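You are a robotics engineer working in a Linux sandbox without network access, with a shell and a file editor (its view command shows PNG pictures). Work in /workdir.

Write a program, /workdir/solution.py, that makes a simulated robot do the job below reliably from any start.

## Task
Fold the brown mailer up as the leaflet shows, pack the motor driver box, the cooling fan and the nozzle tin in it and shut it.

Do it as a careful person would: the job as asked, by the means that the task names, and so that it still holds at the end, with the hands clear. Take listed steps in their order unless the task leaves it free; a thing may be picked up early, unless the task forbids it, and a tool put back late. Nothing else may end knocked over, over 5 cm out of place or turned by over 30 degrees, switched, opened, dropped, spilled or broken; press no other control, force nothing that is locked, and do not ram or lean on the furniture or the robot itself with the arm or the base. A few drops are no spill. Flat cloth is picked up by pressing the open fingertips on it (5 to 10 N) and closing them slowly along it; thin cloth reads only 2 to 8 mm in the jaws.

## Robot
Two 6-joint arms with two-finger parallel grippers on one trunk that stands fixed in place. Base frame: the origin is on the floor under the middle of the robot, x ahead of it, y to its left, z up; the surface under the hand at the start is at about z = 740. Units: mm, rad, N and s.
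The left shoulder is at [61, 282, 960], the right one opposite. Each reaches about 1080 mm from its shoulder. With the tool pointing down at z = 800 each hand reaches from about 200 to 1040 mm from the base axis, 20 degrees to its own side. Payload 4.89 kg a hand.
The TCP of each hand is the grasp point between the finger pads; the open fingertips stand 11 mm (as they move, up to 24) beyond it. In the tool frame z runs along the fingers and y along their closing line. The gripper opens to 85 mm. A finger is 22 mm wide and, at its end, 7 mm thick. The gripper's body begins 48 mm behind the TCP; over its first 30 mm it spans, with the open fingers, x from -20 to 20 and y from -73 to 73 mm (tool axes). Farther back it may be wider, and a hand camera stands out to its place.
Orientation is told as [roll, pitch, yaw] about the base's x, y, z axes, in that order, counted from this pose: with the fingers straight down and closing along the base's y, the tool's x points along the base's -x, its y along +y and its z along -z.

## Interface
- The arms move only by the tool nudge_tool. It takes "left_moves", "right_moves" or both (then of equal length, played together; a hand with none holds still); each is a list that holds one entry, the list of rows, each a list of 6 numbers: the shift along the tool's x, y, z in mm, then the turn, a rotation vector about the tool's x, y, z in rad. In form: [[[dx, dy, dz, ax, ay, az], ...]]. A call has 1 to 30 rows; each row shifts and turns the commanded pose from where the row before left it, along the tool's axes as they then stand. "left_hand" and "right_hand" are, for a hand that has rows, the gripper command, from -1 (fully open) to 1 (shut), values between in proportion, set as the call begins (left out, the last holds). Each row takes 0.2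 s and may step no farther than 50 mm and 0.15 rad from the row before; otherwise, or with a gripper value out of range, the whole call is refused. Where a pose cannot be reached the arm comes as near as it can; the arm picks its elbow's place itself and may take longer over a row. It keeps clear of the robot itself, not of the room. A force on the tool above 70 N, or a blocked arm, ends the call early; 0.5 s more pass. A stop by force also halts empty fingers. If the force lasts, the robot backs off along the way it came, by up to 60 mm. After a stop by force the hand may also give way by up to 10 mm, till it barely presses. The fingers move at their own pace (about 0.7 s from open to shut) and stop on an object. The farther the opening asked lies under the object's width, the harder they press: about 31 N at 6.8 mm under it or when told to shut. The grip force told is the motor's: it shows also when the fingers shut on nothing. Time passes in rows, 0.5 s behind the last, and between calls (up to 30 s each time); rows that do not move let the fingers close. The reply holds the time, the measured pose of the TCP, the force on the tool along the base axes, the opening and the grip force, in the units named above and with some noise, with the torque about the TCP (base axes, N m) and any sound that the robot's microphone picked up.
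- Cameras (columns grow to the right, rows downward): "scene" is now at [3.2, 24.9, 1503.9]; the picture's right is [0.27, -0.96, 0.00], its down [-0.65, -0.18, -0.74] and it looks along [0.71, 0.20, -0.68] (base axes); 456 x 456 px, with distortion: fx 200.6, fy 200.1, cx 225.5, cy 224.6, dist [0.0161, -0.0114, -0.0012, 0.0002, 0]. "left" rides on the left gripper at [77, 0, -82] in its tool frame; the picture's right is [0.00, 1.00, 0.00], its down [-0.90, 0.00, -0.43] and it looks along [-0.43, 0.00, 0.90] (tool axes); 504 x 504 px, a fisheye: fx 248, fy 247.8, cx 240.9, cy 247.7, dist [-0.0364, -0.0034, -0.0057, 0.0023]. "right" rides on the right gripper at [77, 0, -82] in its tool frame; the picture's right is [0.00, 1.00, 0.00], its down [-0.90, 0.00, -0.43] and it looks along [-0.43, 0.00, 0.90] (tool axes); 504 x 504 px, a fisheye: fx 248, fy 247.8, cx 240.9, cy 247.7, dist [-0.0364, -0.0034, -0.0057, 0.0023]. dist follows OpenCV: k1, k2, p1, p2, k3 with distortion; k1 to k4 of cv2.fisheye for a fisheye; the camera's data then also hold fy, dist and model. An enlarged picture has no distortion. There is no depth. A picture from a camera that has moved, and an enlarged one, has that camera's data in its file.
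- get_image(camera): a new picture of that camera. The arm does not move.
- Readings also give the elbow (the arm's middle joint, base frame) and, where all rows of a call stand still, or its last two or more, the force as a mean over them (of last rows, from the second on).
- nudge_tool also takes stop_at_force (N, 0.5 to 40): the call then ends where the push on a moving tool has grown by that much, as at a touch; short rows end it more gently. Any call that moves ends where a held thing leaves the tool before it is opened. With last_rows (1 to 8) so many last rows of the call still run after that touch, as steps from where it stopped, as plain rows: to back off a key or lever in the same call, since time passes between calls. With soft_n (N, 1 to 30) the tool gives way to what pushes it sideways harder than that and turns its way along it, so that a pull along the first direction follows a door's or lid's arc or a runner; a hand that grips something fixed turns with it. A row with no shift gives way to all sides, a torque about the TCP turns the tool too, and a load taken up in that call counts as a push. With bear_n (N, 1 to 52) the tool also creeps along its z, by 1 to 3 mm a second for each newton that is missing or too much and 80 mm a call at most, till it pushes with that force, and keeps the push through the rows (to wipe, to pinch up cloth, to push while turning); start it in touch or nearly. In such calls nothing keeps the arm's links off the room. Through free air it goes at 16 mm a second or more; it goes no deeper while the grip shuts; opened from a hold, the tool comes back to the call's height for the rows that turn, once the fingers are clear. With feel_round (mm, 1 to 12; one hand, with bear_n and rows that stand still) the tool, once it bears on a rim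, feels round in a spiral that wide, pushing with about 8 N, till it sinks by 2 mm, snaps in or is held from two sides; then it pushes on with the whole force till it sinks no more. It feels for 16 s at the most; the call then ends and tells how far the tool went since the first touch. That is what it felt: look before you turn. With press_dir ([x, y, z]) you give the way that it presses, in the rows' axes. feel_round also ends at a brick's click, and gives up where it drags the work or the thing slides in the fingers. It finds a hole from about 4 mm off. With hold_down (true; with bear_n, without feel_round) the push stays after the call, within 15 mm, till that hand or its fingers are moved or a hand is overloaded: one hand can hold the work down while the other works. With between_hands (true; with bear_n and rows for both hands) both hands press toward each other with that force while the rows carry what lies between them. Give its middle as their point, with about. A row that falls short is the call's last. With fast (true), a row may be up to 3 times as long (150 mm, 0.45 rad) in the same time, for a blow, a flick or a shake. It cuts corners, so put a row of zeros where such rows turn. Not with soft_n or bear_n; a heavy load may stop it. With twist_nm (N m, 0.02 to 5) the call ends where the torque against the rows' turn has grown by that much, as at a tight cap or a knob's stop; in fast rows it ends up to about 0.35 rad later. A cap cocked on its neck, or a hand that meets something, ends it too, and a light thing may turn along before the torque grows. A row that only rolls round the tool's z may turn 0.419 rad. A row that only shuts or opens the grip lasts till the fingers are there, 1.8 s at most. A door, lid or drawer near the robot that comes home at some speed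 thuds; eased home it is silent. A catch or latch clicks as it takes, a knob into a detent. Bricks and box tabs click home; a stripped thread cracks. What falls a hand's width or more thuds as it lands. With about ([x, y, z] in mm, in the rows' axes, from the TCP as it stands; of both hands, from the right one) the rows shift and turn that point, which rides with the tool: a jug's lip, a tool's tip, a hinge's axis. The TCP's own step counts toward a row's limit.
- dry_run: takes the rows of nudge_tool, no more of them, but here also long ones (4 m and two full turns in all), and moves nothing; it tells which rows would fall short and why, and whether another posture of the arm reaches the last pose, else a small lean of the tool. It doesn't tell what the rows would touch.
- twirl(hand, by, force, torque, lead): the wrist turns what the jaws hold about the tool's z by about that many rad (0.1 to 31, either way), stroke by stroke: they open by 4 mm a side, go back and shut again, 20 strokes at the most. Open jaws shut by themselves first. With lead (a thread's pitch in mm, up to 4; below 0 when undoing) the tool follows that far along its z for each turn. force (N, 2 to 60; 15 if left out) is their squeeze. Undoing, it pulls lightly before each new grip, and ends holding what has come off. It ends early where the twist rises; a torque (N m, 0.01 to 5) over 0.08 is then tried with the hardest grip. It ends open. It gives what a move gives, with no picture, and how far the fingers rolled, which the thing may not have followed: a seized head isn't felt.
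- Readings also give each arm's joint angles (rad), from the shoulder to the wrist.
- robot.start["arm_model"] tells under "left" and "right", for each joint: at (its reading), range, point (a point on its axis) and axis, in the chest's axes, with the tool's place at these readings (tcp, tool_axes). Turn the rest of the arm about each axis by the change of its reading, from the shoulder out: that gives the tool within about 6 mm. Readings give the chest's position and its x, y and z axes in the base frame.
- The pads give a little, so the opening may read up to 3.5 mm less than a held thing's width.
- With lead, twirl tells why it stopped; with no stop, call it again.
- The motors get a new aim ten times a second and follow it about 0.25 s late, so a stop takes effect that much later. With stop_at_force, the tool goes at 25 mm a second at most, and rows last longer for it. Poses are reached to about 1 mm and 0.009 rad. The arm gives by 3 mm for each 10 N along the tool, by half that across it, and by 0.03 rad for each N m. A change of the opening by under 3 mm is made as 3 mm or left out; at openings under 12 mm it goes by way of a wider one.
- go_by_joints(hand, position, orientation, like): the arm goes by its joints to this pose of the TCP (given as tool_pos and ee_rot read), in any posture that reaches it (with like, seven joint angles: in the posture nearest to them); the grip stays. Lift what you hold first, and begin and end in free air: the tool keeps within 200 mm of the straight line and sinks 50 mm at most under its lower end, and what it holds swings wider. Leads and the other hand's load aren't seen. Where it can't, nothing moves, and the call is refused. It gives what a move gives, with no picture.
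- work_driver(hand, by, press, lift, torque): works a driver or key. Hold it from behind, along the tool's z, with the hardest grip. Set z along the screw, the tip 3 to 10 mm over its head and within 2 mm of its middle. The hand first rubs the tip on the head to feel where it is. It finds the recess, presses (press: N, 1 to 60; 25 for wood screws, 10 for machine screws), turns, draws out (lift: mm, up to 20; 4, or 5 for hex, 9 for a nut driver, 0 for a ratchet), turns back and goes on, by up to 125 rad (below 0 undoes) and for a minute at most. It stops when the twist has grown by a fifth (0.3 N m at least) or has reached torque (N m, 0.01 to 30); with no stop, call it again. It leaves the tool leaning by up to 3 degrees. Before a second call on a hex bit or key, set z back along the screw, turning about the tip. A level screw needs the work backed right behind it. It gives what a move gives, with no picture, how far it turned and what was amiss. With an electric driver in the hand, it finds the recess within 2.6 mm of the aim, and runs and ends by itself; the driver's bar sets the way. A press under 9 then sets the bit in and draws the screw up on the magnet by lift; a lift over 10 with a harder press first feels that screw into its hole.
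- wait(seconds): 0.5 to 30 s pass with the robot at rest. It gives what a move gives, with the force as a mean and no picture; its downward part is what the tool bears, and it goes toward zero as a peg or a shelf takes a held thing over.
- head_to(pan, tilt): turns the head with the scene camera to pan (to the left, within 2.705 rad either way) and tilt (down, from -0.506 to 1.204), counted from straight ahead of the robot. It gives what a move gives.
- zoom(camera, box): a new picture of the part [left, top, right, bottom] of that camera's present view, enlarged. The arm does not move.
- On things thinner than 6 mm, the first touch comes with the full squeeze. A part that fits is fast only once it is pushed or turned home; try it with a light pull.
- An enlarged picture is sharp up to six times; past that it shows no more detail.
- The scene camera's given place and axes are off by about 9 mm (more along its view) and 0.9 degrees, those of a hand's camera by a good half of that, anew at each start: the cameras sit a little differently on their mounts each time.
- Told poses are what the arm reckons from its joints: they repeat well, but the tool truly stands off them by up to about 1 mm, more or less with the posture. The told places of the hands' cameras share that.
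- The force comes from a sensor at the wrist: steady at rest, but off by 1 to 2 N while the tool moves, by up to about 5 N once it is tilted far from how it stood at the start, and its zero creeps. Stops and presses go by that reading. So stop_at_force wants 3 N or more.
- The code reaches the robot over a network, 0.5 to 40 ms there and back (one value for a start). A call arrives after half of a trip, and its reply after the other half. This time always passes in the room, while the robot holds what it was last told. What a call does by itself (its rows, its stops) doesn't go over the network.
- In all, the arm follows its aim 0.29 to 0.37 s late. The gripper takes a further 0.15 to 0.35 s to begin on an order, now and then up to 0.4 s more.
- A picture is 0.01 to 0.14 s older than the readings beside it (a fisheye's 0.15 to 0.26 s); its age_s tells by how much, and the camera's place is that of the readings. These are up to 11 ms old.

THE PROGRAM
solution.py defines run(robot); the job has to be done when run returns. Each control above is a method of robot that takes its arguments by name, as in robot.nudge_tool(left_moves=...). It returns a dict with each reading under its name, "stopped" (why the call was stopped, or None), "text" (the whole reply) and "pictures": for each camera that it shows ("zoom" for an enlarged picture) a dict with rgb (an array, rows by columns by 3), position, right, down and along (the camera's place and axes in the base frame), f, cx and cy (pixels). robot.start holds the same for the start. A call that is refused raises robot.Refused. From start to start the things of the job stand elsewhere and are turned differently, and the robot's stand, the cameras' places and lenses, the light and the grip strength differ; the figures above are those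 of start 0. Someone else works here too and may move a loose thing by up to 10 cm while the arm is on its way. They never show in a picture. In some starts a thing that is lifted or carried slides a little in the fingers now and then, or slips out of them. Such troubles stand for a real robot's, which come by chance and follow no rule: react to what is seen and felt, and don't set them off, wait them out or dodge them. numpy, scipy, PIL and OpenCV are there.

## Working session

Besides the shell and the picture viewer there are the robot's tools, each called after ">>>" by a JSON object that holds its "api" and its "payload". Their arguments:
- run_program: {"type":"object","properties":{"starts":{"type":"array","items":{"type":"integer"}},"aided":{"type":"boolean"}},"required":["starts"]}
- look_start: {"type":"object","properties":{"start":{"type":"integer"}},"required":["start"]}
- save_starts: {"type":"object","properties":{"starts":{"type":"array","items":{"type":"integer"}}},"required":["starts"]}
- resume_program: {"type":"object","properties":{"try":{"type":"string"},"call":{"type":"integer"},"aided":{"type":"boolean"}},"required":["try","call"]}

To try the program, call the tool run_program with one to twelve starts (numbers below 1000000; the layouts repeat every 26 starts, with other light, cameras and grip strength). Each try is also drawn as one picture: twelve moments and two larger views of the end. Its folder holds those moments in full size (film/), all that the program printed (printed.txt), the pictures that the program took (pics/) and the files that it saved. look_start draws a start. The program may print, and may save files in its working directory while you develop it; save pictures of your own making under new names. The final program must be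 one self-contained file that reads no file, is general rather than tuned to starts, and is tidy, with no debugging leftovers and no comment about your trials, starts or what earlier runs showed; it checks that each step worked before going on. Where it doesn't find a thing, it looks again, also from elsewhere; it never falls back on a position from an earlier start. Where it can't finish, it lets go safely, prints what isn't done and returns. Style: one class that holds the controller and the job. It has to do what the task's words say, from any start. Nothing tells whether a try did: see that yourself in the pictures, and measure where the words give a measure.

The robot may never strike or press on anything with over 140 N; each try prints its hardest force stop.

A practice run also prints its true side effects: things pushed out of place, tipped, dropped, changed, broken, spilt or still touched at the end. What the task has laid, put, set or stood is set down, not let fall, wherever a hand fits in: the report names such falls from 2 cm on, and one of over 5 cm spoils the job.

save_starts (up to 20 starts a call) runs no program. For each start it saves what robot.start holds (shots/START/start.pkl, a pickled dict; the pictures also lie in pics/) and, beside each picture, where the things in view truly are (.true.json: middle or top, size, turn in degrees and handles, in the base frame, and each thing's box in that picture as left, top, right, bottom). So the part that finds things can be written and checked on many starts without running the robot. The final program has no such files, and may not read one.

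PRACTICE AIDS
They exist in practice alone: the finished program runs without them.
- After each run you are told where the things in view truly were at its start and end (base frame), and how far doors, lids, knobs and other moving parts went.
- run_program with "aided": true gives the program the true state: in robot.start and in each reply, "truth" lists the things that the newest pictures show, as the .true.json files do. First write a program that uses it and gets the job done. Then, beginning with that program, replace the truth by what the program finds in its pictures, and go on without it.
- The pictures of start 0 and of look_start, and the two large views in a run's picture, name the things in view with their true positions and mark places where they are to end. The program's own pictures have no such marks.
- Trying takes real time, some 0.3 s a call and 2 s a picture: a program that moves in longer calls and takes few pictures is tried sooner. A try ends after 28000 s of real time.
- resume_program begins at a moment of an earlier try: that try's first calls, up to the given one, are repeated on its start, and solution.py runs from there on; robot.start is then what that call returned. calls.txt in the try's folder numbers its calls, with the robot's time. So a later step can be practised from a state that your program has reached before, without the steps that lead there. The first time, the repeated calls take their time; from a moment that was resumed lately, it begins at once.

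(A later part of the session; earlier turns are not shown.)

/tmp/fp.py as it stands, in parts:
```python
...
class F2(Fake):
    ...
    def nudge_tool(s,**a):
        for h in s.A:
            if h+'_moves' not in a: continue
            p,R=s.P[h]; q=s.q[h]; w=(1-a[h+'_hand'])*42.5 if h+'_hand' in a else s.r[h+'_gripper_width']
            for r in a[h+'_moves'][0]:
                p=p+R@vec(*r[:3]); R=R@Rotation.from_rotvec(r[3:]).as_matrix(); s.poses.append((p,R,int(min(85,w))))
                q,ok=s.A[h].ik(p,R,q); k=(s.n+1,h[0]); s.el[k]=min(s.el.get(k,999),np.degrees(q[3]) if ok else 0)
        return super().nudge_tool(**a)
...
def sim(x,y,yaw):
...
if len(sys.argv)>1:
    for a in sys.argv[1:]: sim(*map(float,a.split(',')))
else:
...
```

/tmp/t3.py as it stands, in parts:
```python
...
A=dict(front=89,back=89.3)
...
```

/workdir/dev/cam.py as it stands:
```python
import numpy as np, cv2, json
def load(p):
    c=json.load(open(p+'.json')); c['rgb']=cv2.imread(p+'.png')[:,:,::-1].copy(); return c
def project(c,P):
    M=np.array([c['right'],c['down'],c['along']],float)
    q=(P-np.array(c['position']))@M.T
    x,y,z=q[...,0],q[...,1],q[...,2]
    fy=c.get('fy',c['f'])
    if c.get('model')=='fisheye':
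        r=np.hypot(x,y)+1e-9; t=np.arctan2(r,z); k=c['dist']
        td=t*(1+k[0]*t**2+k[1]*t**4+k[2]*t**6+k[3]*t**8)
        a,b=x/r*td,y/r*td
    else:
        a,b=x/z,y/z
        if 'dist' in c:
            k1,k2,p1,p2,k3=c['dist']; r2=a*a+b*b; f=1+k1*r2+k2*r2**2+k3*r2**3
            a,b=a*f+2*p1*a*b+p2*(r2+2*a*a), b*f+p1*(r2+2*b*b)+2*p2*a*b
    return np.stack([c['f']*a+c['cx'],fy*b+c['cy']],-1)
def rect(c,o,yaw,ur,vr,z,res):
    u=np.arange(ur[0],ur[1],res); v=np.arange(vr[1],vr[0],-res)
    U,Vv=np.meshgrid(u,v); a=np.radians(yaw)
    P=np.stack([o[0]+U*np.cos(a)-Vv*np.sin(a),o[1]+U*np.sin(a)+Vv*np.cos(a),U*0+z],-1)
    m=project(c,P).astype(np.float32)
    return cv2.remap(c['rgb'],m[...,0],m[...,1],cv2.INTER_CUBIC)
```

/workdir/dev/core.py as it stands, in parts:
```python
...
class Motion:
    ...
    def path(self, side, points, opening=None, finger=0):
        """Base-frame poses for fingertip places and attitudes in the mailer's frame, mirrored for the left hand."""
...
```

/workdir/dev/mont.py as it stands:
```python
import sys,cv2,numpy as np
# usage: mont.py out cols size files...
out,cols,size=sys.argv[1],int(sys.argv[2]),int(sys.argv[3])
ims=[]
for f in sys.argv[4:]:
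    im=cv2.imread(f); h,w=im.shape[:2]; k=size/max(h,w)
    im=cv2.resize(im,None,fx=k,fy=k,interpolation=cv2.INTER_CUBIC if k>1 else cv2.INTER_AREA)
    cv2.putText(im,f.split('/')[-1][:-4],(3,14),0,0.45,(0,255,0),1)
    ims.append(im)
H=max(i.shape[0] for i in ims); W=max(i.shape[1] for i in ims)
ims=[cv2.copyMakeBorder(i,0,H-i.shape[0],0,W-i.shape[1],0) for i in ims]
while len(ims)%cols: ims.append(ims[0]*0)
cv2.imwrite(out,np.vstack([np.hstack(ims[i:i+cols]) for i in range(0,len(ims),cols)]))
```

>>> {"api": "run_program", "payload": {"starts": [0,15,12,13], "aided": true}}

```text
start 0: the program ran to its end; ended at 45 s after 33 calls; force stops 0; side effects: plant is still touched; picture: runs/041_start0/film.png
truly, at the start (base frame, mm): brown mailer middle [716.0, 123.0, 741.0], turned -93.0 degrees; motor driver box middle [703.0, 449.0, 748.0], turned 118.0 degrees; brown mailer inside top [720.0, 123.0, 743.0], turned -93.0 degrees; cooling fan middle [962.0, -162.0, 748.0], turned 163.0 degrees; nozzle tin middle [701.0, -158.0, 748.0], turned -175.0 degrees; brown mailer right inner wall middle [705.0, -75.0, 741.0], turned to 0.0 degrees (shut 90.0, open 0.0); brown mailer right wall top middle [707.0, -38.0, 741.0], turned to 0.0 degrees (shut 90.0, open 0.0); brown mailer left front ear middle [632.0, 238.0, 741.0], turned to -0.0 degrees (shut 90.0, open 0.0); brown mailer left wall top middle [724.0, 284.0, 741.0], turned to 0.0 degrees (shut 90.0, open 0.0); brown mailer left inner wall middle [726.0, 321.0, 741.0], turned to 0.0 degrees (shut 90.0, open 0.0); brown mailer left outer wall middle [722.0, 246.0, 741.0], turned to -0.0 degrees (shut 90.0, open 0.0); brown mailer right front ear middle [620.0, 18.0, 741.0],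 turned to -0.0 degrees (shut 90.0, open 0.0); brown mailer right outer wall middle [709.0, 0.0, 741.0], turned to -0.0 degrees (shut 90.0, open 0.0); brown mailer front wall middle [625.0, 128.0, 741.0], turned to 0.0 degrees (shut 90.0, open 0.0); brown mailer left back ear middle [811.0, 228.0, 741.0], turned to 0.0 degrees (shut 90.0, open 0.0); brown mailer right back ear middle [799.0, 8.0, 741.0], turned to 0.0 degrees (shut 90.0, open 0.0)
truly, at the end (base frame, mm): brown mailer middle [716.0, 123.0, 741.0], turned -93.0 degrees; motor driver box middle [703.0, 449.0, 748.0], turned 118.0 degrees; brown mailer inside top [720.0, 123.0, 743.0], turned -93.0 degrees; cooling fan middle [962.0, -162.0, 748.0], turned 163.0 degrees; nozzle tin middle [701.0, -158.0, 748.0], turned -175.0 degrees
truly, parts that move: brown mailer right inner wall turns from 90 (shut) to 0 (open) degrees: 0 at the start, 0 to 0 on the way, 0 at the end; brown mailer right wall top turns from 90 (shut) to 0 (open) degrees: 0 at the start, 0 to 0 on the way, 0 at the end; brown mailer left front ear turns from 90 (shut) to 0 (open) degrees: -0 at the start, -0 to -0 on the way, -0 at the end; brown mailer left wall top turns from 90 (shut) to 0 (open) degrees: 0 at the start, 0 to 0 on the way, 0 at the end; brown mailer left inner wall turns from 90 (shut) to 0 (open) degrees: 0 at the start, 0 to 0 on the way, 0 at the end; brown mailer left outer wall turns from 90 (shut) to 0 (open) degrees: -0 at the start, -0 to -0 on the way, -0 at the end; brown mailer right front ear turns from 90 (shut) to 0 (open) degrees: -0 at the start, -0 to -0 on the way, -0 at the end; brown mailer right outer wall turns from 90 (shut) to 0 (open) degrees: -0 at the start, -0 to -0 on the way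, -0 at the end
motor driver box [703. 449. 748.] [703.0, 449.0, 748.0]
cooling fan [ 962. -162.  748.] [962.0, -162.0, 748.0]
nozzle tin [ 701. -158.  748.] [701.0, -158.0, 748.0]

start 15: the program ran to its end; ended at 23 s after 17 calls; force stops 0; side effects: none; picture: runs/041_start15/film.png
truly, at the start (base frame, mm): brown mailer middle [759.0, 183.0, 741.0], turned -60.0 degrees; motor driver box middle [756.0, 425.0, 748.0], turned 94.0 degrees; brown mailer inside top [762.0, 185.0, 743.0], turned -60.0 degrees; cooling fan middle [877.0, -85.0, 748.0], turned 88.0 degrees; nozzle tin middle [832.0, -195.0, 748.0], turned -116.0 degrees; brown mailer left inner wall middle [659.0, 354.0, 741.0], turned to 0.0 degrees (shut 90.0, open 0.0); brown mailer left front ear middle [626.0, 233.0, 741.0], turned to -0.0 degrees (shut 90.0, open 0.0); brown mailer left wall top middle [678.0, 322.0, 741.0], turned to 0.0 degrees (shut 90.0, open 0.0); brown mailer left outer wall middle [697.0, 289.0, 741.0], turned to -0.0 degrees (shut 90.0, open 0.0); brown mailer front wall middle [680.0, 137.0, 741.0], turned to 0.0 degrees (shut 90.0, open 0.0); brown mailer left back ear middle [781.0, 323.0, 741.0], turned to 0.0 degrees (shut 90.0, open 0.0); brown mailer back wall middle [837.0, 229.0, 741.0], turned to -0.0 degrees (shut 90.0, open 0.0); brown mailer right front ear middle [737.0, 43.0, 741.0], turned to -0.0 degrees (shut 90.0, open 0.0); brown mailer left lid wing middle [863.0, 362.0, 741.0], turned to 0.0 degrees (shut 90.0, open 0.0); brown mailer right inner wall middle [858.0, 12.0, 741.0], turned to 0.0 degrees (shut 90.0, open 0.0); brown mailer right wall top middle [840.0, 44.0, 741.0], turned to 0.0 degrees (shut 90.0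, open 0.0)
truly, at the end (base frame, mm): brown mailer middle [759.0, 183.0, 741.0], turned -60.0 degrees; motor driver box middle [756.0, 425.0, 748.0], turned 94.0 degrees; brown mailer inside top [762.0, 185.0, 743.0], turned -60.0 degrees; cooling fan middle [877.0, -85.0, 748.0], turned 88.0 degrees; nozzle tin middle [832.0, -195.0, 748.0], turned -116.0 degrees; brown mailer left inner wall middle [659.0, 354.0, 741.0], turned to 0.0 degrees (shut 90.0, open 0.0); brown mailer left wall top middle [678.0, 322.0, 741.0], turned to 0.0 degrees (shut 90.0, open 0.0)
truly, parts that move: brown mailer left inner wall turns from 90 (shut) to 0 (open) degrees: 0 at the start, 0 to 0 on the way, 0 at the end; brown mailer left front ear turns from 90 (shut) to 0 (open) degrees: -0 at the start, -0 to -0 on the way, -0 at the end; brown mailer left wall top turns from 90 (shut) to 0 (open) degrees: 0 at the start, 0 to 0 on the way, 0 at the end; brown mailer left outer wall turns from 90 (shut) to 0 (open) degrees: -0 at the start, -0 to -0 on the way, -0 at the end; brown mailer front wall turns from 90 (shut) to 0 (open) degrees: 0 at the start, 0 to 0 on the way, 0 at the end; brown mailer left back ear turns from 90 (shut) to 0 (open) degrees: 0 at the start, 0 to 0 on the way, 0 at the end; brown mailer back wall turns from 90 (shut) to 0 (open) degrees: -0 at the start, -0 to -0 on the way, -0 at the end; brown mailer right front ear turns from 90 (shut) to 0 (open) degrees: -0 at the start, -0 to -0 on the way, -0 at the end
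motor driver box [756. 425. 748.] [756.0, 425.0, 748.0]
SETBACK stopped in row 4 (right hand): the arm was blocked; the commanded pose is now the measured one

start 12: the program ran to its end; ended at 46 s after 33 calls; force stops 0; side effects: none; picture: runs/041_start12/film.png
truly, at the start (base frame, mm): brown mailer middle [754.0, -52.0, 741.0], turned -104.0 degrees; motor driver box middle [905.0, 215.0, 748.0], turned -139.0 degrees; brown mailer inside top [758.0, -53.0, 743.0], turned -104.0 degrees; cooling fan middle [868.0, -295.0, 748.0], turned -101.0 degrees; nozzle tin middle [631.0, -209.0, 748.0], turned -23.0 degrees; brown mailer left front ear middle [693.0, 76.0, 741.0], turned to -0.0 degrees (shut 90.0, open 0.0); brown mailer right inner wall middle [707.0, -245.0, 741.0], turned to 0.0 degrees (shut 90.0, open 0.0); brown mailer left wall top middle [792.0, 104.0, 741.0], turned to 0.0 degrees (shut 90.0, open 0.0); brown mailer right wall top middle [716.0, -209.0, 741.0], turned to 0.0 degrees (shut 90.0, open 0.0); brown mailer left outer wall middle [783.0, 67.0, 741.0], turned to -0.0 degrees (shut 90.0, open 0.0); brown mailer left inner wall middle [801.0, 140.0, 741.0], turned to 0.0 degrees (shut 90.0, open 0.0); brown mailer front wall middle [666.0, -31.0, 741.0], turned to 0.0 degrees (shut 90.0, open 0.0); brown mailer right front ear middle [641.0, -138.0, 741.0], turned to -0.0 degrees (shut 90.0, open 0.0); brown mailer right outer wall middle [725.0, -172.0, 741.0], turned to -0.0 degrees (shut 90.0, open 0.0); brown mailer left back ear middle [867.0, 33.0, 741.0], turned to 0.0 degrees (shut 90.0, open 0.0); brown mailer right back ear middle [815.0, -181.0, 741.0], turned to 0.0 degrees (shut 90.0,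 open 0.0)
truly, at the end (base frame, mm): brown mailer middle [754.0, -52.0, 741.0], turned -104.0 degrees; motor driver box middle [905.0, 215.0, 748.0], turned -139.0 degrees; brown mailer inside top [758.0, -53.0, 743.0], turned -104.0 degrees; cooling fan middle [868.0, -295.0, 748.0], turned -101.0 degrees; nozzle tin middle [631.0, -209.0, 748.0], turned -23.0 degrees
truly, parts that move: brown mailer left front ear turns from 90 (shut) to 0 (open) degrees: -0 at the start, -0 to -0 on the way, -0 at the end; brown mailer right inner wall turns from 90 (shut) to 0 (open) degrees: 0 at the start, 0 to 0 on the way, 0 at the end; brown mailer left wall top turns from 90 (shut) to 0 (open) degrees: 0 at the start, 0 to 0 on the way, 0 at the end; brown mailer right wall top turns from 90 (shut) to 0 (open) degrees: 0 at the start, 0 to 0 on the way, 0 at the end; brown mailer left outer wall turns from 90 (shut) to 0 (open) degrees: -0 at the start, -0 to -0 on the way, -0 at the end; brown mailer left inner wall turns from 90 (shut) to 0 (open) degrees: 0 at the start, 0 to 0 on the way, 0 at the end; brown mailer front wall turns from 90 (shut) to 0 (open) degrees: 0 at the start, 0 to 0 on the way, 0 at the end; brown mailer right front ear turns from 90 (shut) to 0 (open) degrees: -0 at the start, -0 to -0 on the way, -0 at the end
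motor driver box [905. 215. 748.] [905.0, 215.0, 748.0]
cooling fan [ 868. -295.  748.] [868.0, -295.0, 748.0]
nozzle tin [ 631. -209.  748.] [631.0, -209.0, 748.0]

start 13: the program ran to its end; ended at 46 s after 33 calls; force stops 0; side effects: plant was pushed out of place; plant is still touched; picture: runs/041_start13/film.png
truly, at the start (base frame, mm): brown mailer middle [582.0, 508.0, 741.0], turned -56.0 degrees; motor driver box middle [333.0, 689.0, 748.0], turned -7.0 degrees; brown mailer inside top [585.0, 510.0, 743.0], turned -56.0 degrees; cooling fan middle [798.0, 209.0, 748.0], turned -82.0 degrees; nozzle tin middle [639.0, 251.0, 748.0], turned -65.0 degrees; brown mailer left front ear middle [446.0, 548.0, 741.0], turned to -0.0 degrees (shut 90.0, open 0.0); brown mailer left wall top middle [491.0, 641.0, 741.0], turned to 0.0 degrees (shut 90.0, open 0.0); brown mailer left inner wall middle [470.0, 672.0, 741.0], turned to 0.0 degrees (shut 90.0, open 0.0); brown mailer left outer wall middle [513.0, 610.0, 741.0], turned to -0.0 degrees (shut 90.0, open 0.0); brown mailer front wall middle [507.0, 457.0, 741.0], turned to 0.0 degrees (shut 90.0, open 0.0); brown mailer left back ear middle [594.0, 649.0, 741.0], turned to 0.0 degrees (shut 90.0, open 0.0); brown mailer back wall middle [657.0, 559.0, 741.0], turned to -0.0 degrees (shut 90.0, open 0.0); brown mailer right front ear middle [570.0, 366.0, 741.0], turned to -0.0 degrees (shut 90.0, open 0.0); brown mailer left lid wing middle [673.0, 694.0, 741.0], turned to 0.0 degrees (shut 90.0, open 0.0); brown mailer right outer wall middle [651.0, 406.0, 741.0], turned to -0.0 degrees (shut 90.0, open 0.0); brown mailer right inner wall middle [693.0, 344.0, 741.0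], turned to 0.0 degrees (shut 90.0, open 0.0)
truly, at the end (base frame, mm): brown mailer middle [582.0, 508.0, 741.0], turned -56.0 degrees; motor driver box middle [333.0, 689.0, 748.0], turned -7.0 degrees; brown mailer inside top [585.0, 510.0, 743.0], turned -56.0 degrees; cooling fan middle [798.0, 209.0, 748.0], turned -82.0 degrees; nozzle tin middle [639.0, 251.0, 748.0], turned -65.0 degrees; brown mailer left front ear middle [446.0, 548.0, 741.0], turned to -0.0 degrees (shut 90.0, open 0.0); brown mailer front wall middle [507.0, 457.0, 741.0], turned to 0.0 degrees (shut 90.0, open 0.0); brown mailer left outer wall middle [513.0, 610.0, 741.0], turned to -0.0 degrees (shut 90.0, open 0.0); brown mailer left wall top middle [491.0, 641.0, 741.0], turned to 0.0 degrees (shut 90.0, open 0.0); brown mailer right front ear middle [570.0, 366.0, 741.0], turned to -0.0 degrees (shut 90.0, open 0.0); brown mailer left inner wall middle [470.0, 672.0, 741.0], turned to 0.0 degrees (shut 90.0, open 0.0); brown mailer right outer wall middle [651.0, 406.0, 741.0], turned to -0.0 degrees (shut 90.0, open 0.0); brown mailer left back ear middle [594.0, 649.0, 741.0], turned to 0.0 degrees (shut 90.0, open 0.0); brown mailer back wall middle [657.0, 559.0, 741.0], turned to -0.0 degrees (shut 90.0, open 0.0); brown mailer right wall top middle [672.0, 375.0, 741.0], turned to 0.0 degrees (shut 90.0, open 0.0); brown mailer right back ear middle [718.0, 467.0, 741.0], turned to 0.0 degrees (shut 90.0, open 0.0)
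truly, parts that move: brown mailer left front ear turns from 90 (shut) to 0 (open) degrees: -0 at the start, -0 to -0 on the way, -0 at the end; brown mailer left wall top turns from 90 (shut) to 0 (open) degrees: 0 at the start, 0 to 0 on the way, 0 at the end; brown mailer left inner wall turns from 90 (shut) to 0 (open) degrees: 0 at the start, 0 to 0 on the way, 0 at the end; brown mailer left outer wall turns from 90 (shut) to 0 (open) degrees: -0 at the start, -0 to -0 on the way, -0 at the end; brown mailer front wall turns from 90 (shut) to 0 (open) degrees: 0 at the start, 0 to 0 on the way, 0 at the end; brown mailer left back ear turns from 90 (shut) to 0 (open) degrees: 0 at the start, 0 to 0 on the way, 0 at the end; brown mailer back wall turns from 90 (shut) to 0 (open) degrees: -0 at the start, -0 to -0 on the way, -0 at the end; brown mailer right front ear turns from 90 (shut) to 0 (open) degrees: -0 at the start, -0 to -0 on the way, -0 at the end
motor driver box [333. 689. 748.] [333.0, 689.0, 748.0]
cooling fan [798. 209. 748.] [798.0, 209.0, 748.0]
nozzle tin [639. 251. 748.] [639.0, 251.0, 748.0]
```

```bash
cd /workdir; ls -lt --time-style=full-iso runs/*/printed.txt | head -5; ls runs/04[1-4]*
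```

```text
-rw-r--r-- 1 agent agent  165 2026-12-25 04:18:32.544912316 +0000 runs/041_start0/printed.txt
-rw-r--r-- 1 agent agent  165 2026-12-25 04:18:24.012912699 +0000 runs/041_start12/printed.txt
-rw-r--r-- 1 agent agent  157 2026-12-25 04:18:20.500912857 +0000 runs/041_start13/printed.txt
-rw-r--r-- 1 agent agent  159 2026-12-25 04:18:03.884913603 +0000 runs/041_start15/printed.txt
-rw-r--r-- 1 agent agent  896 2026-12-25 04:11:36.868930983 +0000 runs/040_start4/printed.txt
runs/041_start0:
calls.txt
film
film.png
pics
printed.txt
solution.py
views.pkl

runs/041_start12:
calls.txt
film
film.png
pics
printed.txt
solution.py
views.pkl

runs/041_start13:
calls.txt
film
film.png
pics
printed.txt
solution.py
views.pkl

runs/041_start15:
calls.txt
film
film.png
pics
printed.txt
solution.py
views.pkl
```

```bash
cd /workdir && ls runs/041_start13/film; python3 dev/mont.py /tmp/a.png 3 620 runs/041_start13/film/{00,01}*.png $(ls runs/041_start13/film/*.png | tail -1) $(ls runs/041_start15/film/*.png | sed -n '1p;3p;$p'); python3 - <<'EOF'
import pickle,numpy as np
for s in (0,13,15):
    V=pickle.load(open(f'runs/041_start{s}/views.pkl','rb'))
    for v in V[:1]+V[8:]: print(s,v['tag'],np.round(v['read']['right_tool_pos']),np.round(v['read']['right_elbow']),np.round(np.degrees(v['read']['right_joint angles'])))
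m=pickle.load(open('shots/0/start.pkl','rb'))['arm_model']['right']; print(np.array(m['point']).round(),np.array(m['axis']).round(2),np.degrees(m['range']).round(),np.degrees(m['at']).round())
EOF
```

```text
00_0s.png
01_4s.png
02_9s.png
03_9s.png
04_15s.png
05_21s.png
06_28s.png
07_34s.png
08_40s.png
09_40s.png
10_46s.png
11_46s.png
0 wide [ 431. -479. 1080.] [ -58. -344. 1361.] [-30. -19.   0. 115.  96.  90. -30.]
0 cal-60 [688.  76. 990.] [ 317. -271. 1264.] [29. 44.  0. 50. 95. 90. 89.]
0 cal0 [688.  76. 990.] [ 319. -271. 1263.] [28. 45.  0. 50. 95. 90. 29.]
0 cal60 [689.  75. 991.] [ 319. -271. 1262.] [ 28.  45.   0.  50.  94.  90. -31.]
0 cooling fan [879. -91. 990.] [ 444. -323. 1114.] [13. 69.  0.  4. 73. 90. -5.]
0 cooling fan low [859. -97. 939.] [ 407. -332. 1189.] [13. 57.  0. 34. 92. 90. -5.]
0 nozzle tin [ 628. -168.  905.] [ 226. -379. 1349.] [ 12.  24.   0.  98. 122.  90.  -7.]
0 nozzle tin low [ 609. -174.  855.] [ 237. -378. 1344.] [ 11.  25.   0. 104. 129.  90.  -7.]
13 wide [ 429. -480. 1080.] [ -58. -343. 1361.] [-30. -19.   0. 115.  96.  90. -30.]
13 cal-60 [460. 272. 990.] [ 245. -186. 1263.] [ 50.  44.   0.  50.  94.  90. 110.]
13 cal0 [460. 272. 990.] [ 244. -187. 1264.] [50. 44.  0. 50. 95. 90. 50.]
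13 cal60 [460. 272. 990.] [ 245. -187. 1264.] [ 50.  44.   0.  50.  94.  90. -10.]
13 cooling fan [650. 235. 990.] [ 365. -162. 1106.] [39. 70.  0.  1. 71. 90. 13.]
13 cooling fan low [632. 227. 940.] [ 333. -185. 1186.] [40. 58.  0. 32. 91. 90. 13.]
13 nozzle tin [488. 203. 904.] [ 249. -219. 1284.] [ 45.  40.   0.  70. 111.  90.  19.]
13 nozzle tin low [470. 194. 853.] [ 250. -215. 1280.] [ 46.  41.   0.  77. 119.  90.  19.]
15 wide [ 431. -479. 1080.] [ -57. -344. 1361.] [-30. -19.   0. 115.  96.  90. -30.]
[[  60. -420.    0.]
 [  23. -287.    0.]
 [  23. -287.    0.]
 [ 198. -374.  400.]
 [ 562. -273.  296.]
 [ 528. -150.  296.]
 [ 624. -123.  196.]] [[ 0.    0.    1.  ]
 [-0.27  0.96  0.  ]
 [ 0.    0.    0.  ]
 [-0.27  0.96  0.  ]
 [ 0.27 -0.96  0.  ]
 [-0.96 -0.27  0.  ]
 [-0.    0.   -1.  ]] [[-170.  170.]
 [ -95.  112.]
 [   0.    0.]
 [   2.  164.]
 [ -66.  273.]
 [-170.  170.]
 [-175.  175.]] [ 16.  20.   0.  85. 105.  90.  16.]
```

View /tmp/a.png

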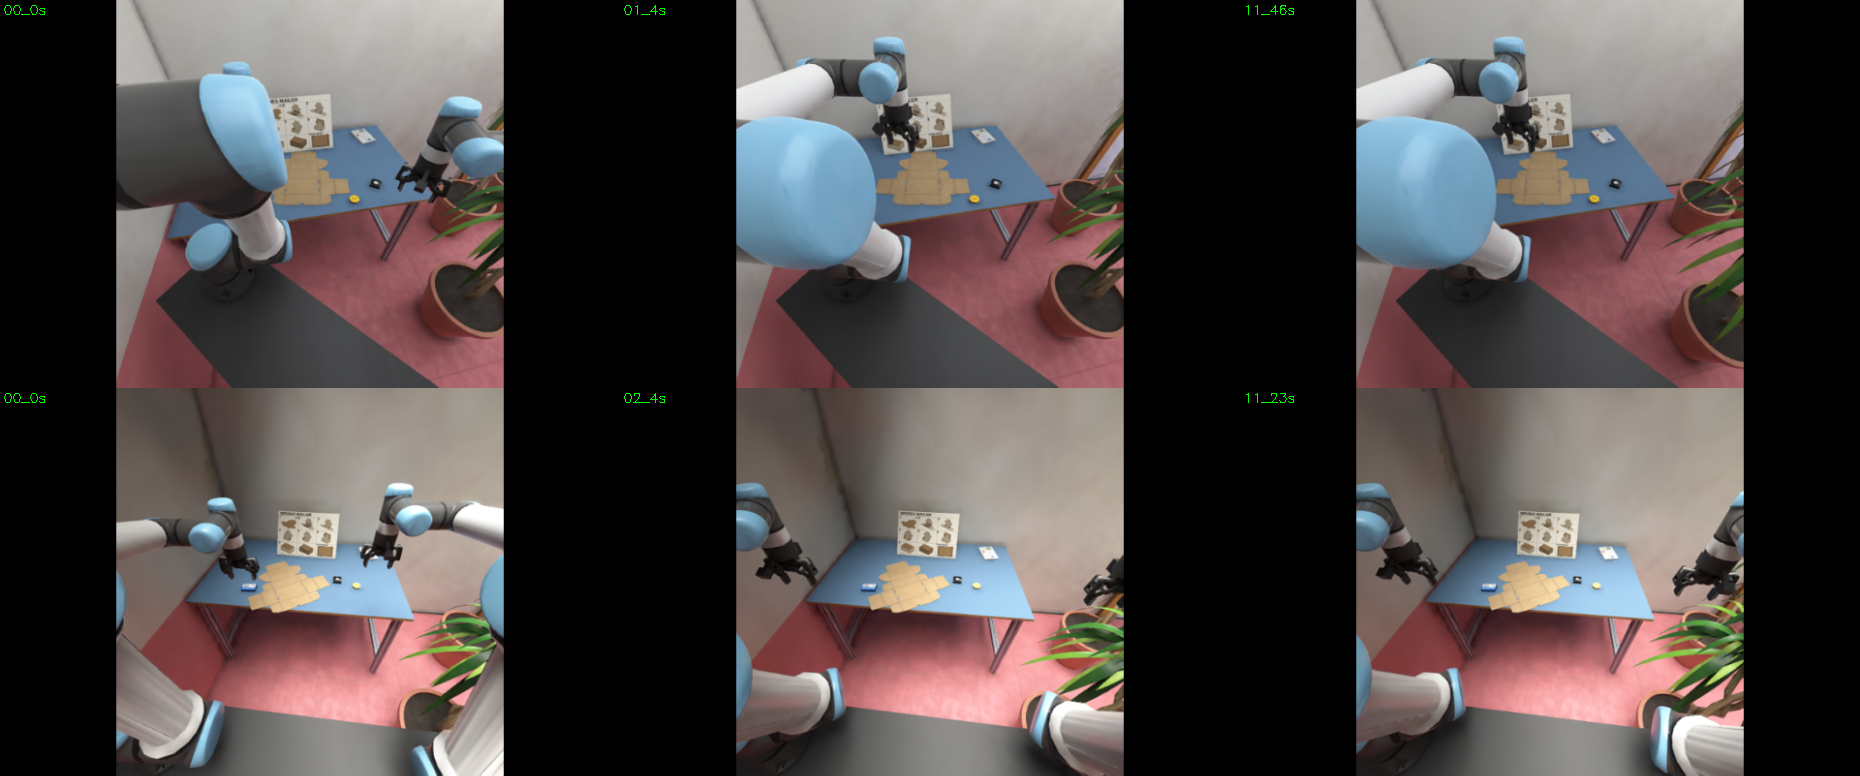

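```bash
cd /workdir && python3 dev/mont.py /tmp/a.png 3 640 shots/13/pics/000_scene.png shots/13/pics/000_right.png shots/3/pics/000_scene.png shots/3/pics/000_right.png shots/25/pics/000_right.png shots/22/pics/000_scene.png; python3 - <<'EOF'
import pickle,numpy as np
V=pickle.load(open(f'runs/041_start0/views.pkl','rb'))
for v in V:
    if v['tag']=='cooling fan': print(v['read']['text'][:700])
EOF
```

```text
time_s: 33.5
left_tool_pos: [430.1, 478.3, 1080.6]
left_ee_rot: [0.003, 0.002, -0.001]
left_wrist_force: [-0.2, 0.0, 0.1]
left_ft_torque: [0.0, -0.02, 0.0]
left_gripper_width: 85.1
left_gripper_force: 0.1
left_joint angles: [-0.52, -0.335, 0.0, 2.005, 1.67, 1.574, -0.52]
left_elbow: [-58.1, 344.0, 1361.0]
right_tool_pos: [878.6, -90.8, 989.8]
right_ee_rot: [0.0, -0.007, 0.316]
right_wrist_force: [0.4, -0.5, 0.5]
right_ft_torque: [0.07, 0.06, 0.0]
right_gripper_width: 85.1
right_gripper_force: 0.0
right_joint angles: [0.23, 1.201, 0.0, 0.066, 1.274, 1.571, -0.087]
right_elbow: [444.0, -323.0, 1114.0]
right hand out of reach, approached as far as the arm can: row 7 (row 7: joint 3 at its end (
```

View /tmp/a.png

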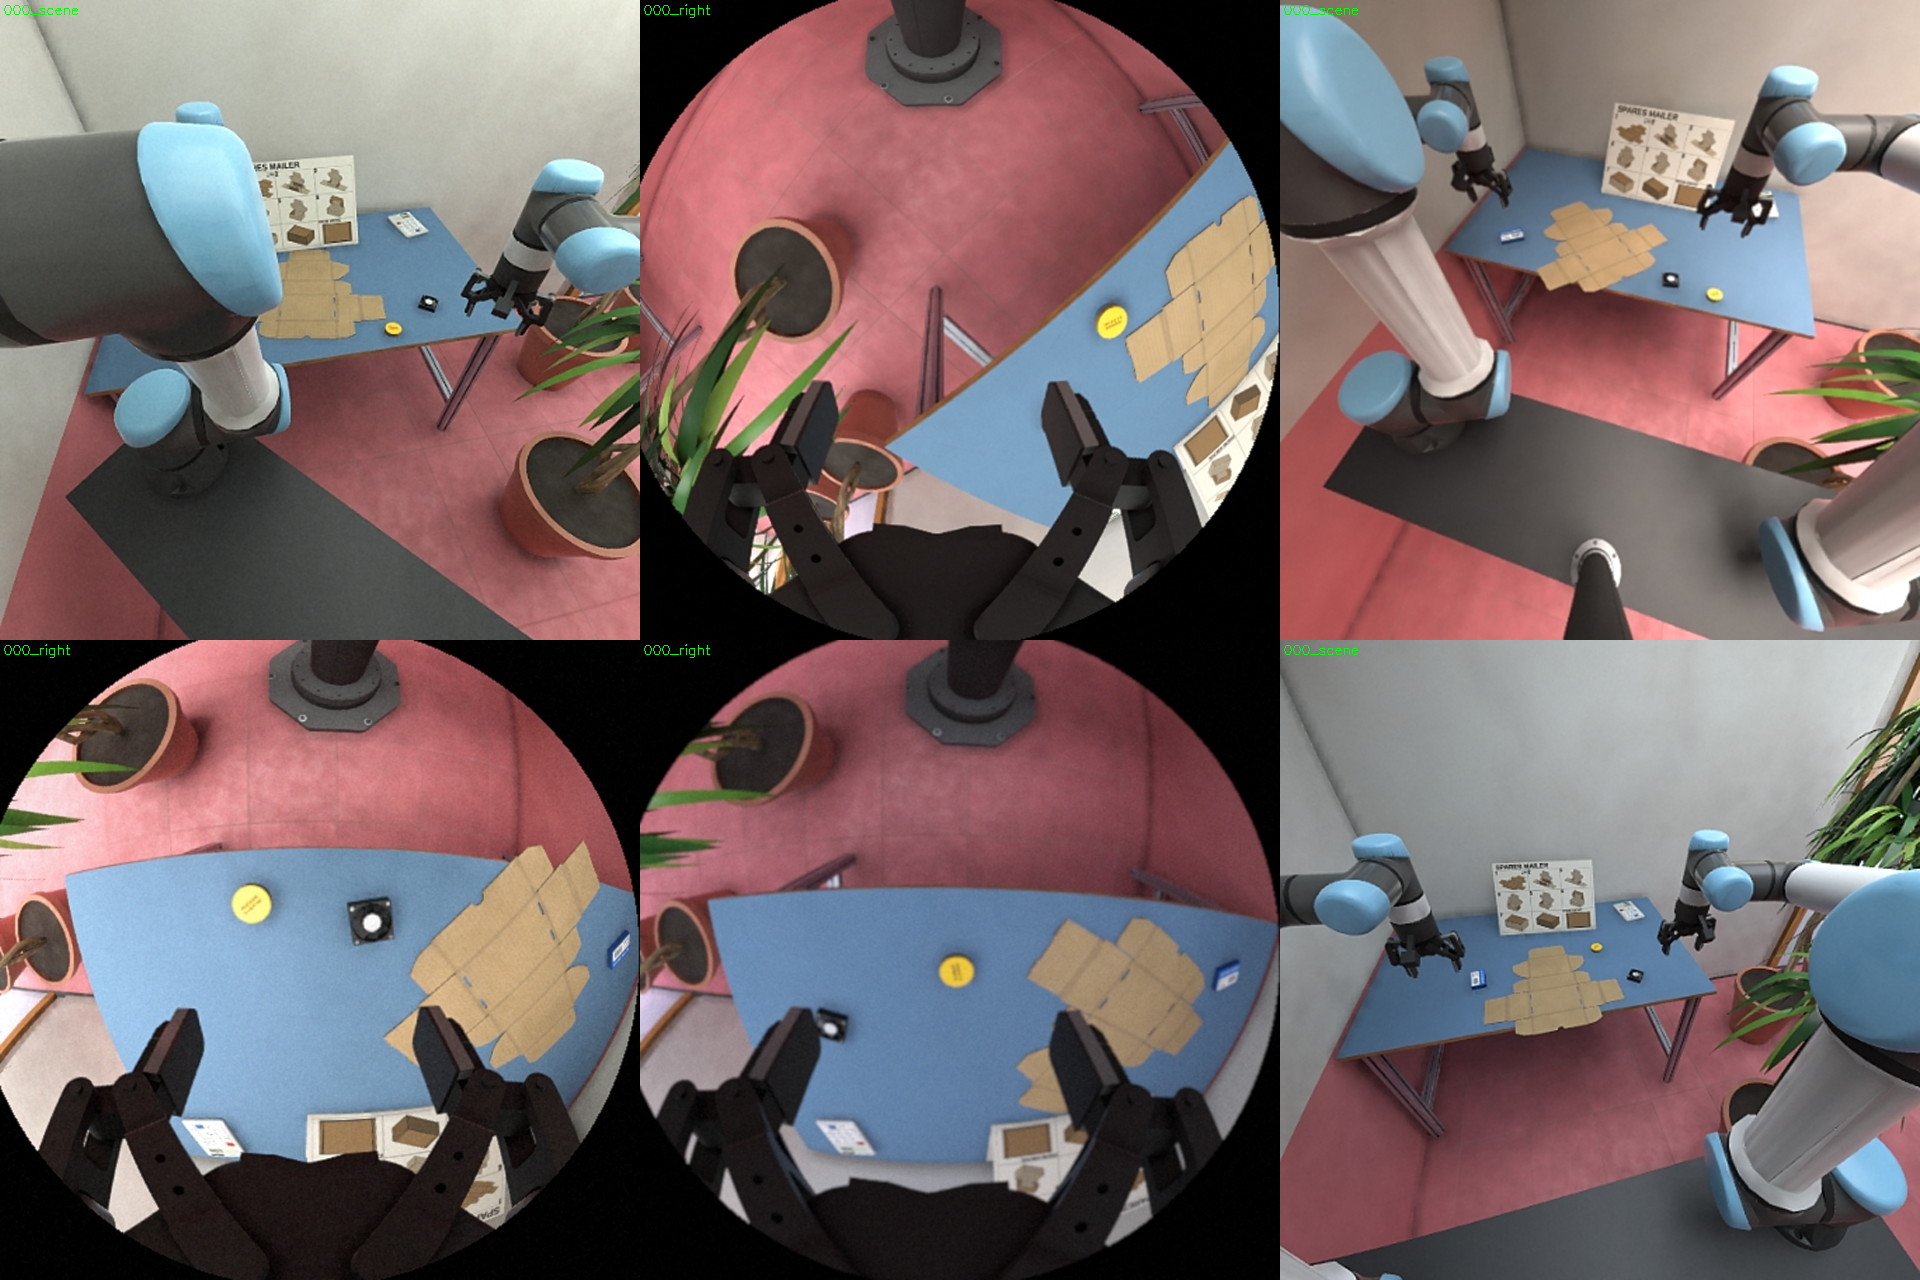

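```bash
cd /workdir && cat > /tmp/p.py <<'EOF'
import sys; sys.path.insert(0,'dev')
from cam import *
import pickle
from scipy.optimize import least_squares
S=lambda i,c:pickle.load(open(f'shots/{i}/start.pkl','rb'))['pictures'][c]
r=least_squares(lambda P:np.r_[project(S(13,'scene'),P)-(414.7,347),project(S(13,'right'),P)-(114.2,218.1)],[400,-400,300]); print(r.x.round(),r.fun.round(1)); z=r.x[2]
def on(i,c,px,z): return least_squares(lambda P:project(S(i,c),np.r_[P,z])-px,[400,-400]).x.round()
print('rim',on(13,'right',(114.2,171),z))
print('pot3',on(3,'right',(100,77),z),'pot25',on(25,'right',(94.5,82.7),z))
print('corner13',on(13,'right',(245*.7875,446*.7875),740),on(13,'right',(588*.7875,140*.7875),740),'corner3',on(3,'right',(66*.7875,234*.7875),740),'corner25',on(25,'right',(70*.7875,258*.7875),740))
EOF
python3 /tmp/p.py; python3 - <<'EOF'
import pickle,numpy as np
V=pickle.load(open(f'/workdir/runs/041_start0/views.pkl','rb'))
for v in V:
    if v['tag']=='cooling fan': print(v['read']['text'][620:1100])
EOF
cat > /tmp/fp2.py <<'EOF'
import sys; sys.argv=['x','700,15,-100']
src=open('/tmp/fp.py').read().replace("q,ok=s.A[h].ik(p,R,q);","q,ok=s.A[h].ik(p,R,q); s.__dict__.setdefault('J',[]).append((s.n+1,h,s.A[h].fk(q)[2]));").replace("for a in sys.argv[1:]: sim(","for a in sys.argv[1:]: j=sim(")
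exec(src)
best={}
for n,h,P in j.robot.J:
    if h!='right' or n<3: continue
    pts=np.concatenate([np.linspace(P[k],P[k+1],6) for k in range(2,5)])
    d=np.hypot(pts[:,0]-300,pts[:,1]+640); k=d.argmin()
    if d[k]<best.get(n,(1e9,))[0]: best[n]=(d[k],pts[k].round(),P[3:].round().tolist())
nxt=lambda n:next((j.tags[k] for k in sorted(j.tags) if k>=n),'')
for n,b in sorted(best.items(),key=lambda t:t[1][0])[:12]: print(n,nxt(n),b)
EOF
python3 /tmp/fp2.py
```

```text
[ 717. -402.  363.] [-4.6  2.2 -3.5  2.8]
rim [ 551. -361.]
pot3 [ 268. -567.] pot25 [ 210. -596.]
corner13 [873. -63.] [349. 457.] corner3 [ 577. -454.] corner25 [ 560. -471.]
t of reach, approached as far as the arm can: row 7 (row 7: joint 3 at its end (1 is at the shoulder); short by 30.0 mm and 0.087 rad)
right joints allow a turn about the tool's z of: [3.142, -2.967]
chest position: [0.2, -0.2, 959.8]
chest axes: [[1.0, -0.0001, -0.0001], [0.0001, 1.0, 0.0001], [0.0001, -0.0001, 1.0]]
head pan, tilt: [0.272, 0.742]
  !! call 74 left bad0 jump0.33 low130 sinw2 0.70 q [ -1.  69.   0.  40.  82.  46. -37.]
(700.0, 15.0, -100.0) [('l74:back ear', 34), ('l146:lid 38', 39), ('r12:under wing', 39), ('r24:released', 40), ('r21:lid up', 43), ('l75:back ear', 45)]
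54 curled (np.float64(153.29032180647255), array([ 358., -498., 1214.]), [[490.0, -536.0, 932.0], [525.0, -414.0, 932.0], [635.0, -356.0, 865.0]])
116 wing pinched (np.float64(168.36498755235974), array([ 320., -473., 1296.]), [[583.0, -533.0, 1136.0], [612.0, -410.0, 1136.0], [703.0, -344.0, 1050.0]])
117 wing pinched (np.float64(172.67010618395295), array([ 325., -469., 1295.]), [[592.0, -526.0, 1141.0], [619.0, -402.0, 1141.0], [708.0, -336.0, 1053.0]])
127 wing rest (np.float64(180.48113497551), array([ 347., -466., 1256.]), [[559.0, -505.0, 1027.0], [582.0, -380.0, 1027.0], [695.0, -309.0, 981.0]])
130 pressing (np.float64(181.31926250619722), array([ 345., -464., 1256.]), [[553.0, -502.0, 1024.0], [575.0, -377.0, 1024.0], [689.0, -306.0, 979.0]])
56   rest (np.float64(182.7244503574615), array([ 333., -460., 1283.]), [[510.0, -491.0, 934.0], [531.0, -366.0, 934.0], [645.0, -298.0, 885.0]])
124 wing 90 (np.float64(187.27400142406702), array([ 343., -458., 1255.]), [[546.0, -490.0, 1019.0], [566.0, -364.0, 1019.0], [680.0, -292.0, 977.0]])
57 rolled (np.float64(189.52617789595098), array([ 340., -455., 1278.]), [[515.0, -481.0, 928.0], [533.0, -355.0, 928.0], [647.0, -285.0, 882.0]])
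45 back ear (np.float64(198.84671703483136), array([ 334., -444., 1284.]), [[549.0, -469.0, 957.0], [564.0, -342.0, 957.0], [672.0, -277.0, 893.0]])
47   rest (np.float64(199.66878224872153), array([ 337., -444., 1281.]), [[542.0, -467.0, 948.0], [557.0, -340.0, 948.0], [669.0, -276.0, 892.0]])
44   rest (np.float64(200.3109978125613), array([ 322., -441., 1294.]), [[504.0, -460.0, 948.0], [517.0, -334.0, 948.0], [630.0, -269.0, 892.0]])
18 let go (np.float64(200.5187458625442), array([ 360., -449., 1260.]), [[661.0, -484.0, 1012.0], [676.0, -358.0, 1012.0], [790.0, -288.0, 965.0]])
```

```bash
cd /workdir
python3 - <<'EOF'
import pickle,numpy as np,cv2
rows=[]
for s in (0,15,12):
    V=pickle.load(open(f'/workdir/runs/041_start{s}/views.pkl','rb'))
    ims=[cv2.resize(v['rgb'],(380,380),interpolation=cv2.INTER_AREA) for v in V if v['tag'] in('table','motor driver box','motor driver box low','cooling fan','nozzle tin')]
    ims+=[ims[0]*0]*(5-len(ims)); rows.append(np.hstack(ims))
cv2.imwrite('/tmp/a.png',np.vstack(rows)[:,:,::-1])
print({k:(v if k not in('rgb','truth','read','fresh') else 0) for k,v in V[1].items()})
EOF
```

```text
{'position': array([   3.7,   -7.3, 1499.5]), 'right': array([-0.0804, -0.9968,  0.    ]), 'down': array([-0.7086,  0.0572, -0.7033]), 'along': array([ 0.701 , -0.0566, -0.7109]), 'f': 436.1, 'cx': 235.0, 'cy': 228.8, 'age_s': 0.033, 'rgb': 0, 'tag': 'table', 'camera': 'scene', 'truth': 0, 'fresh': 0, 'read': 0}
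```

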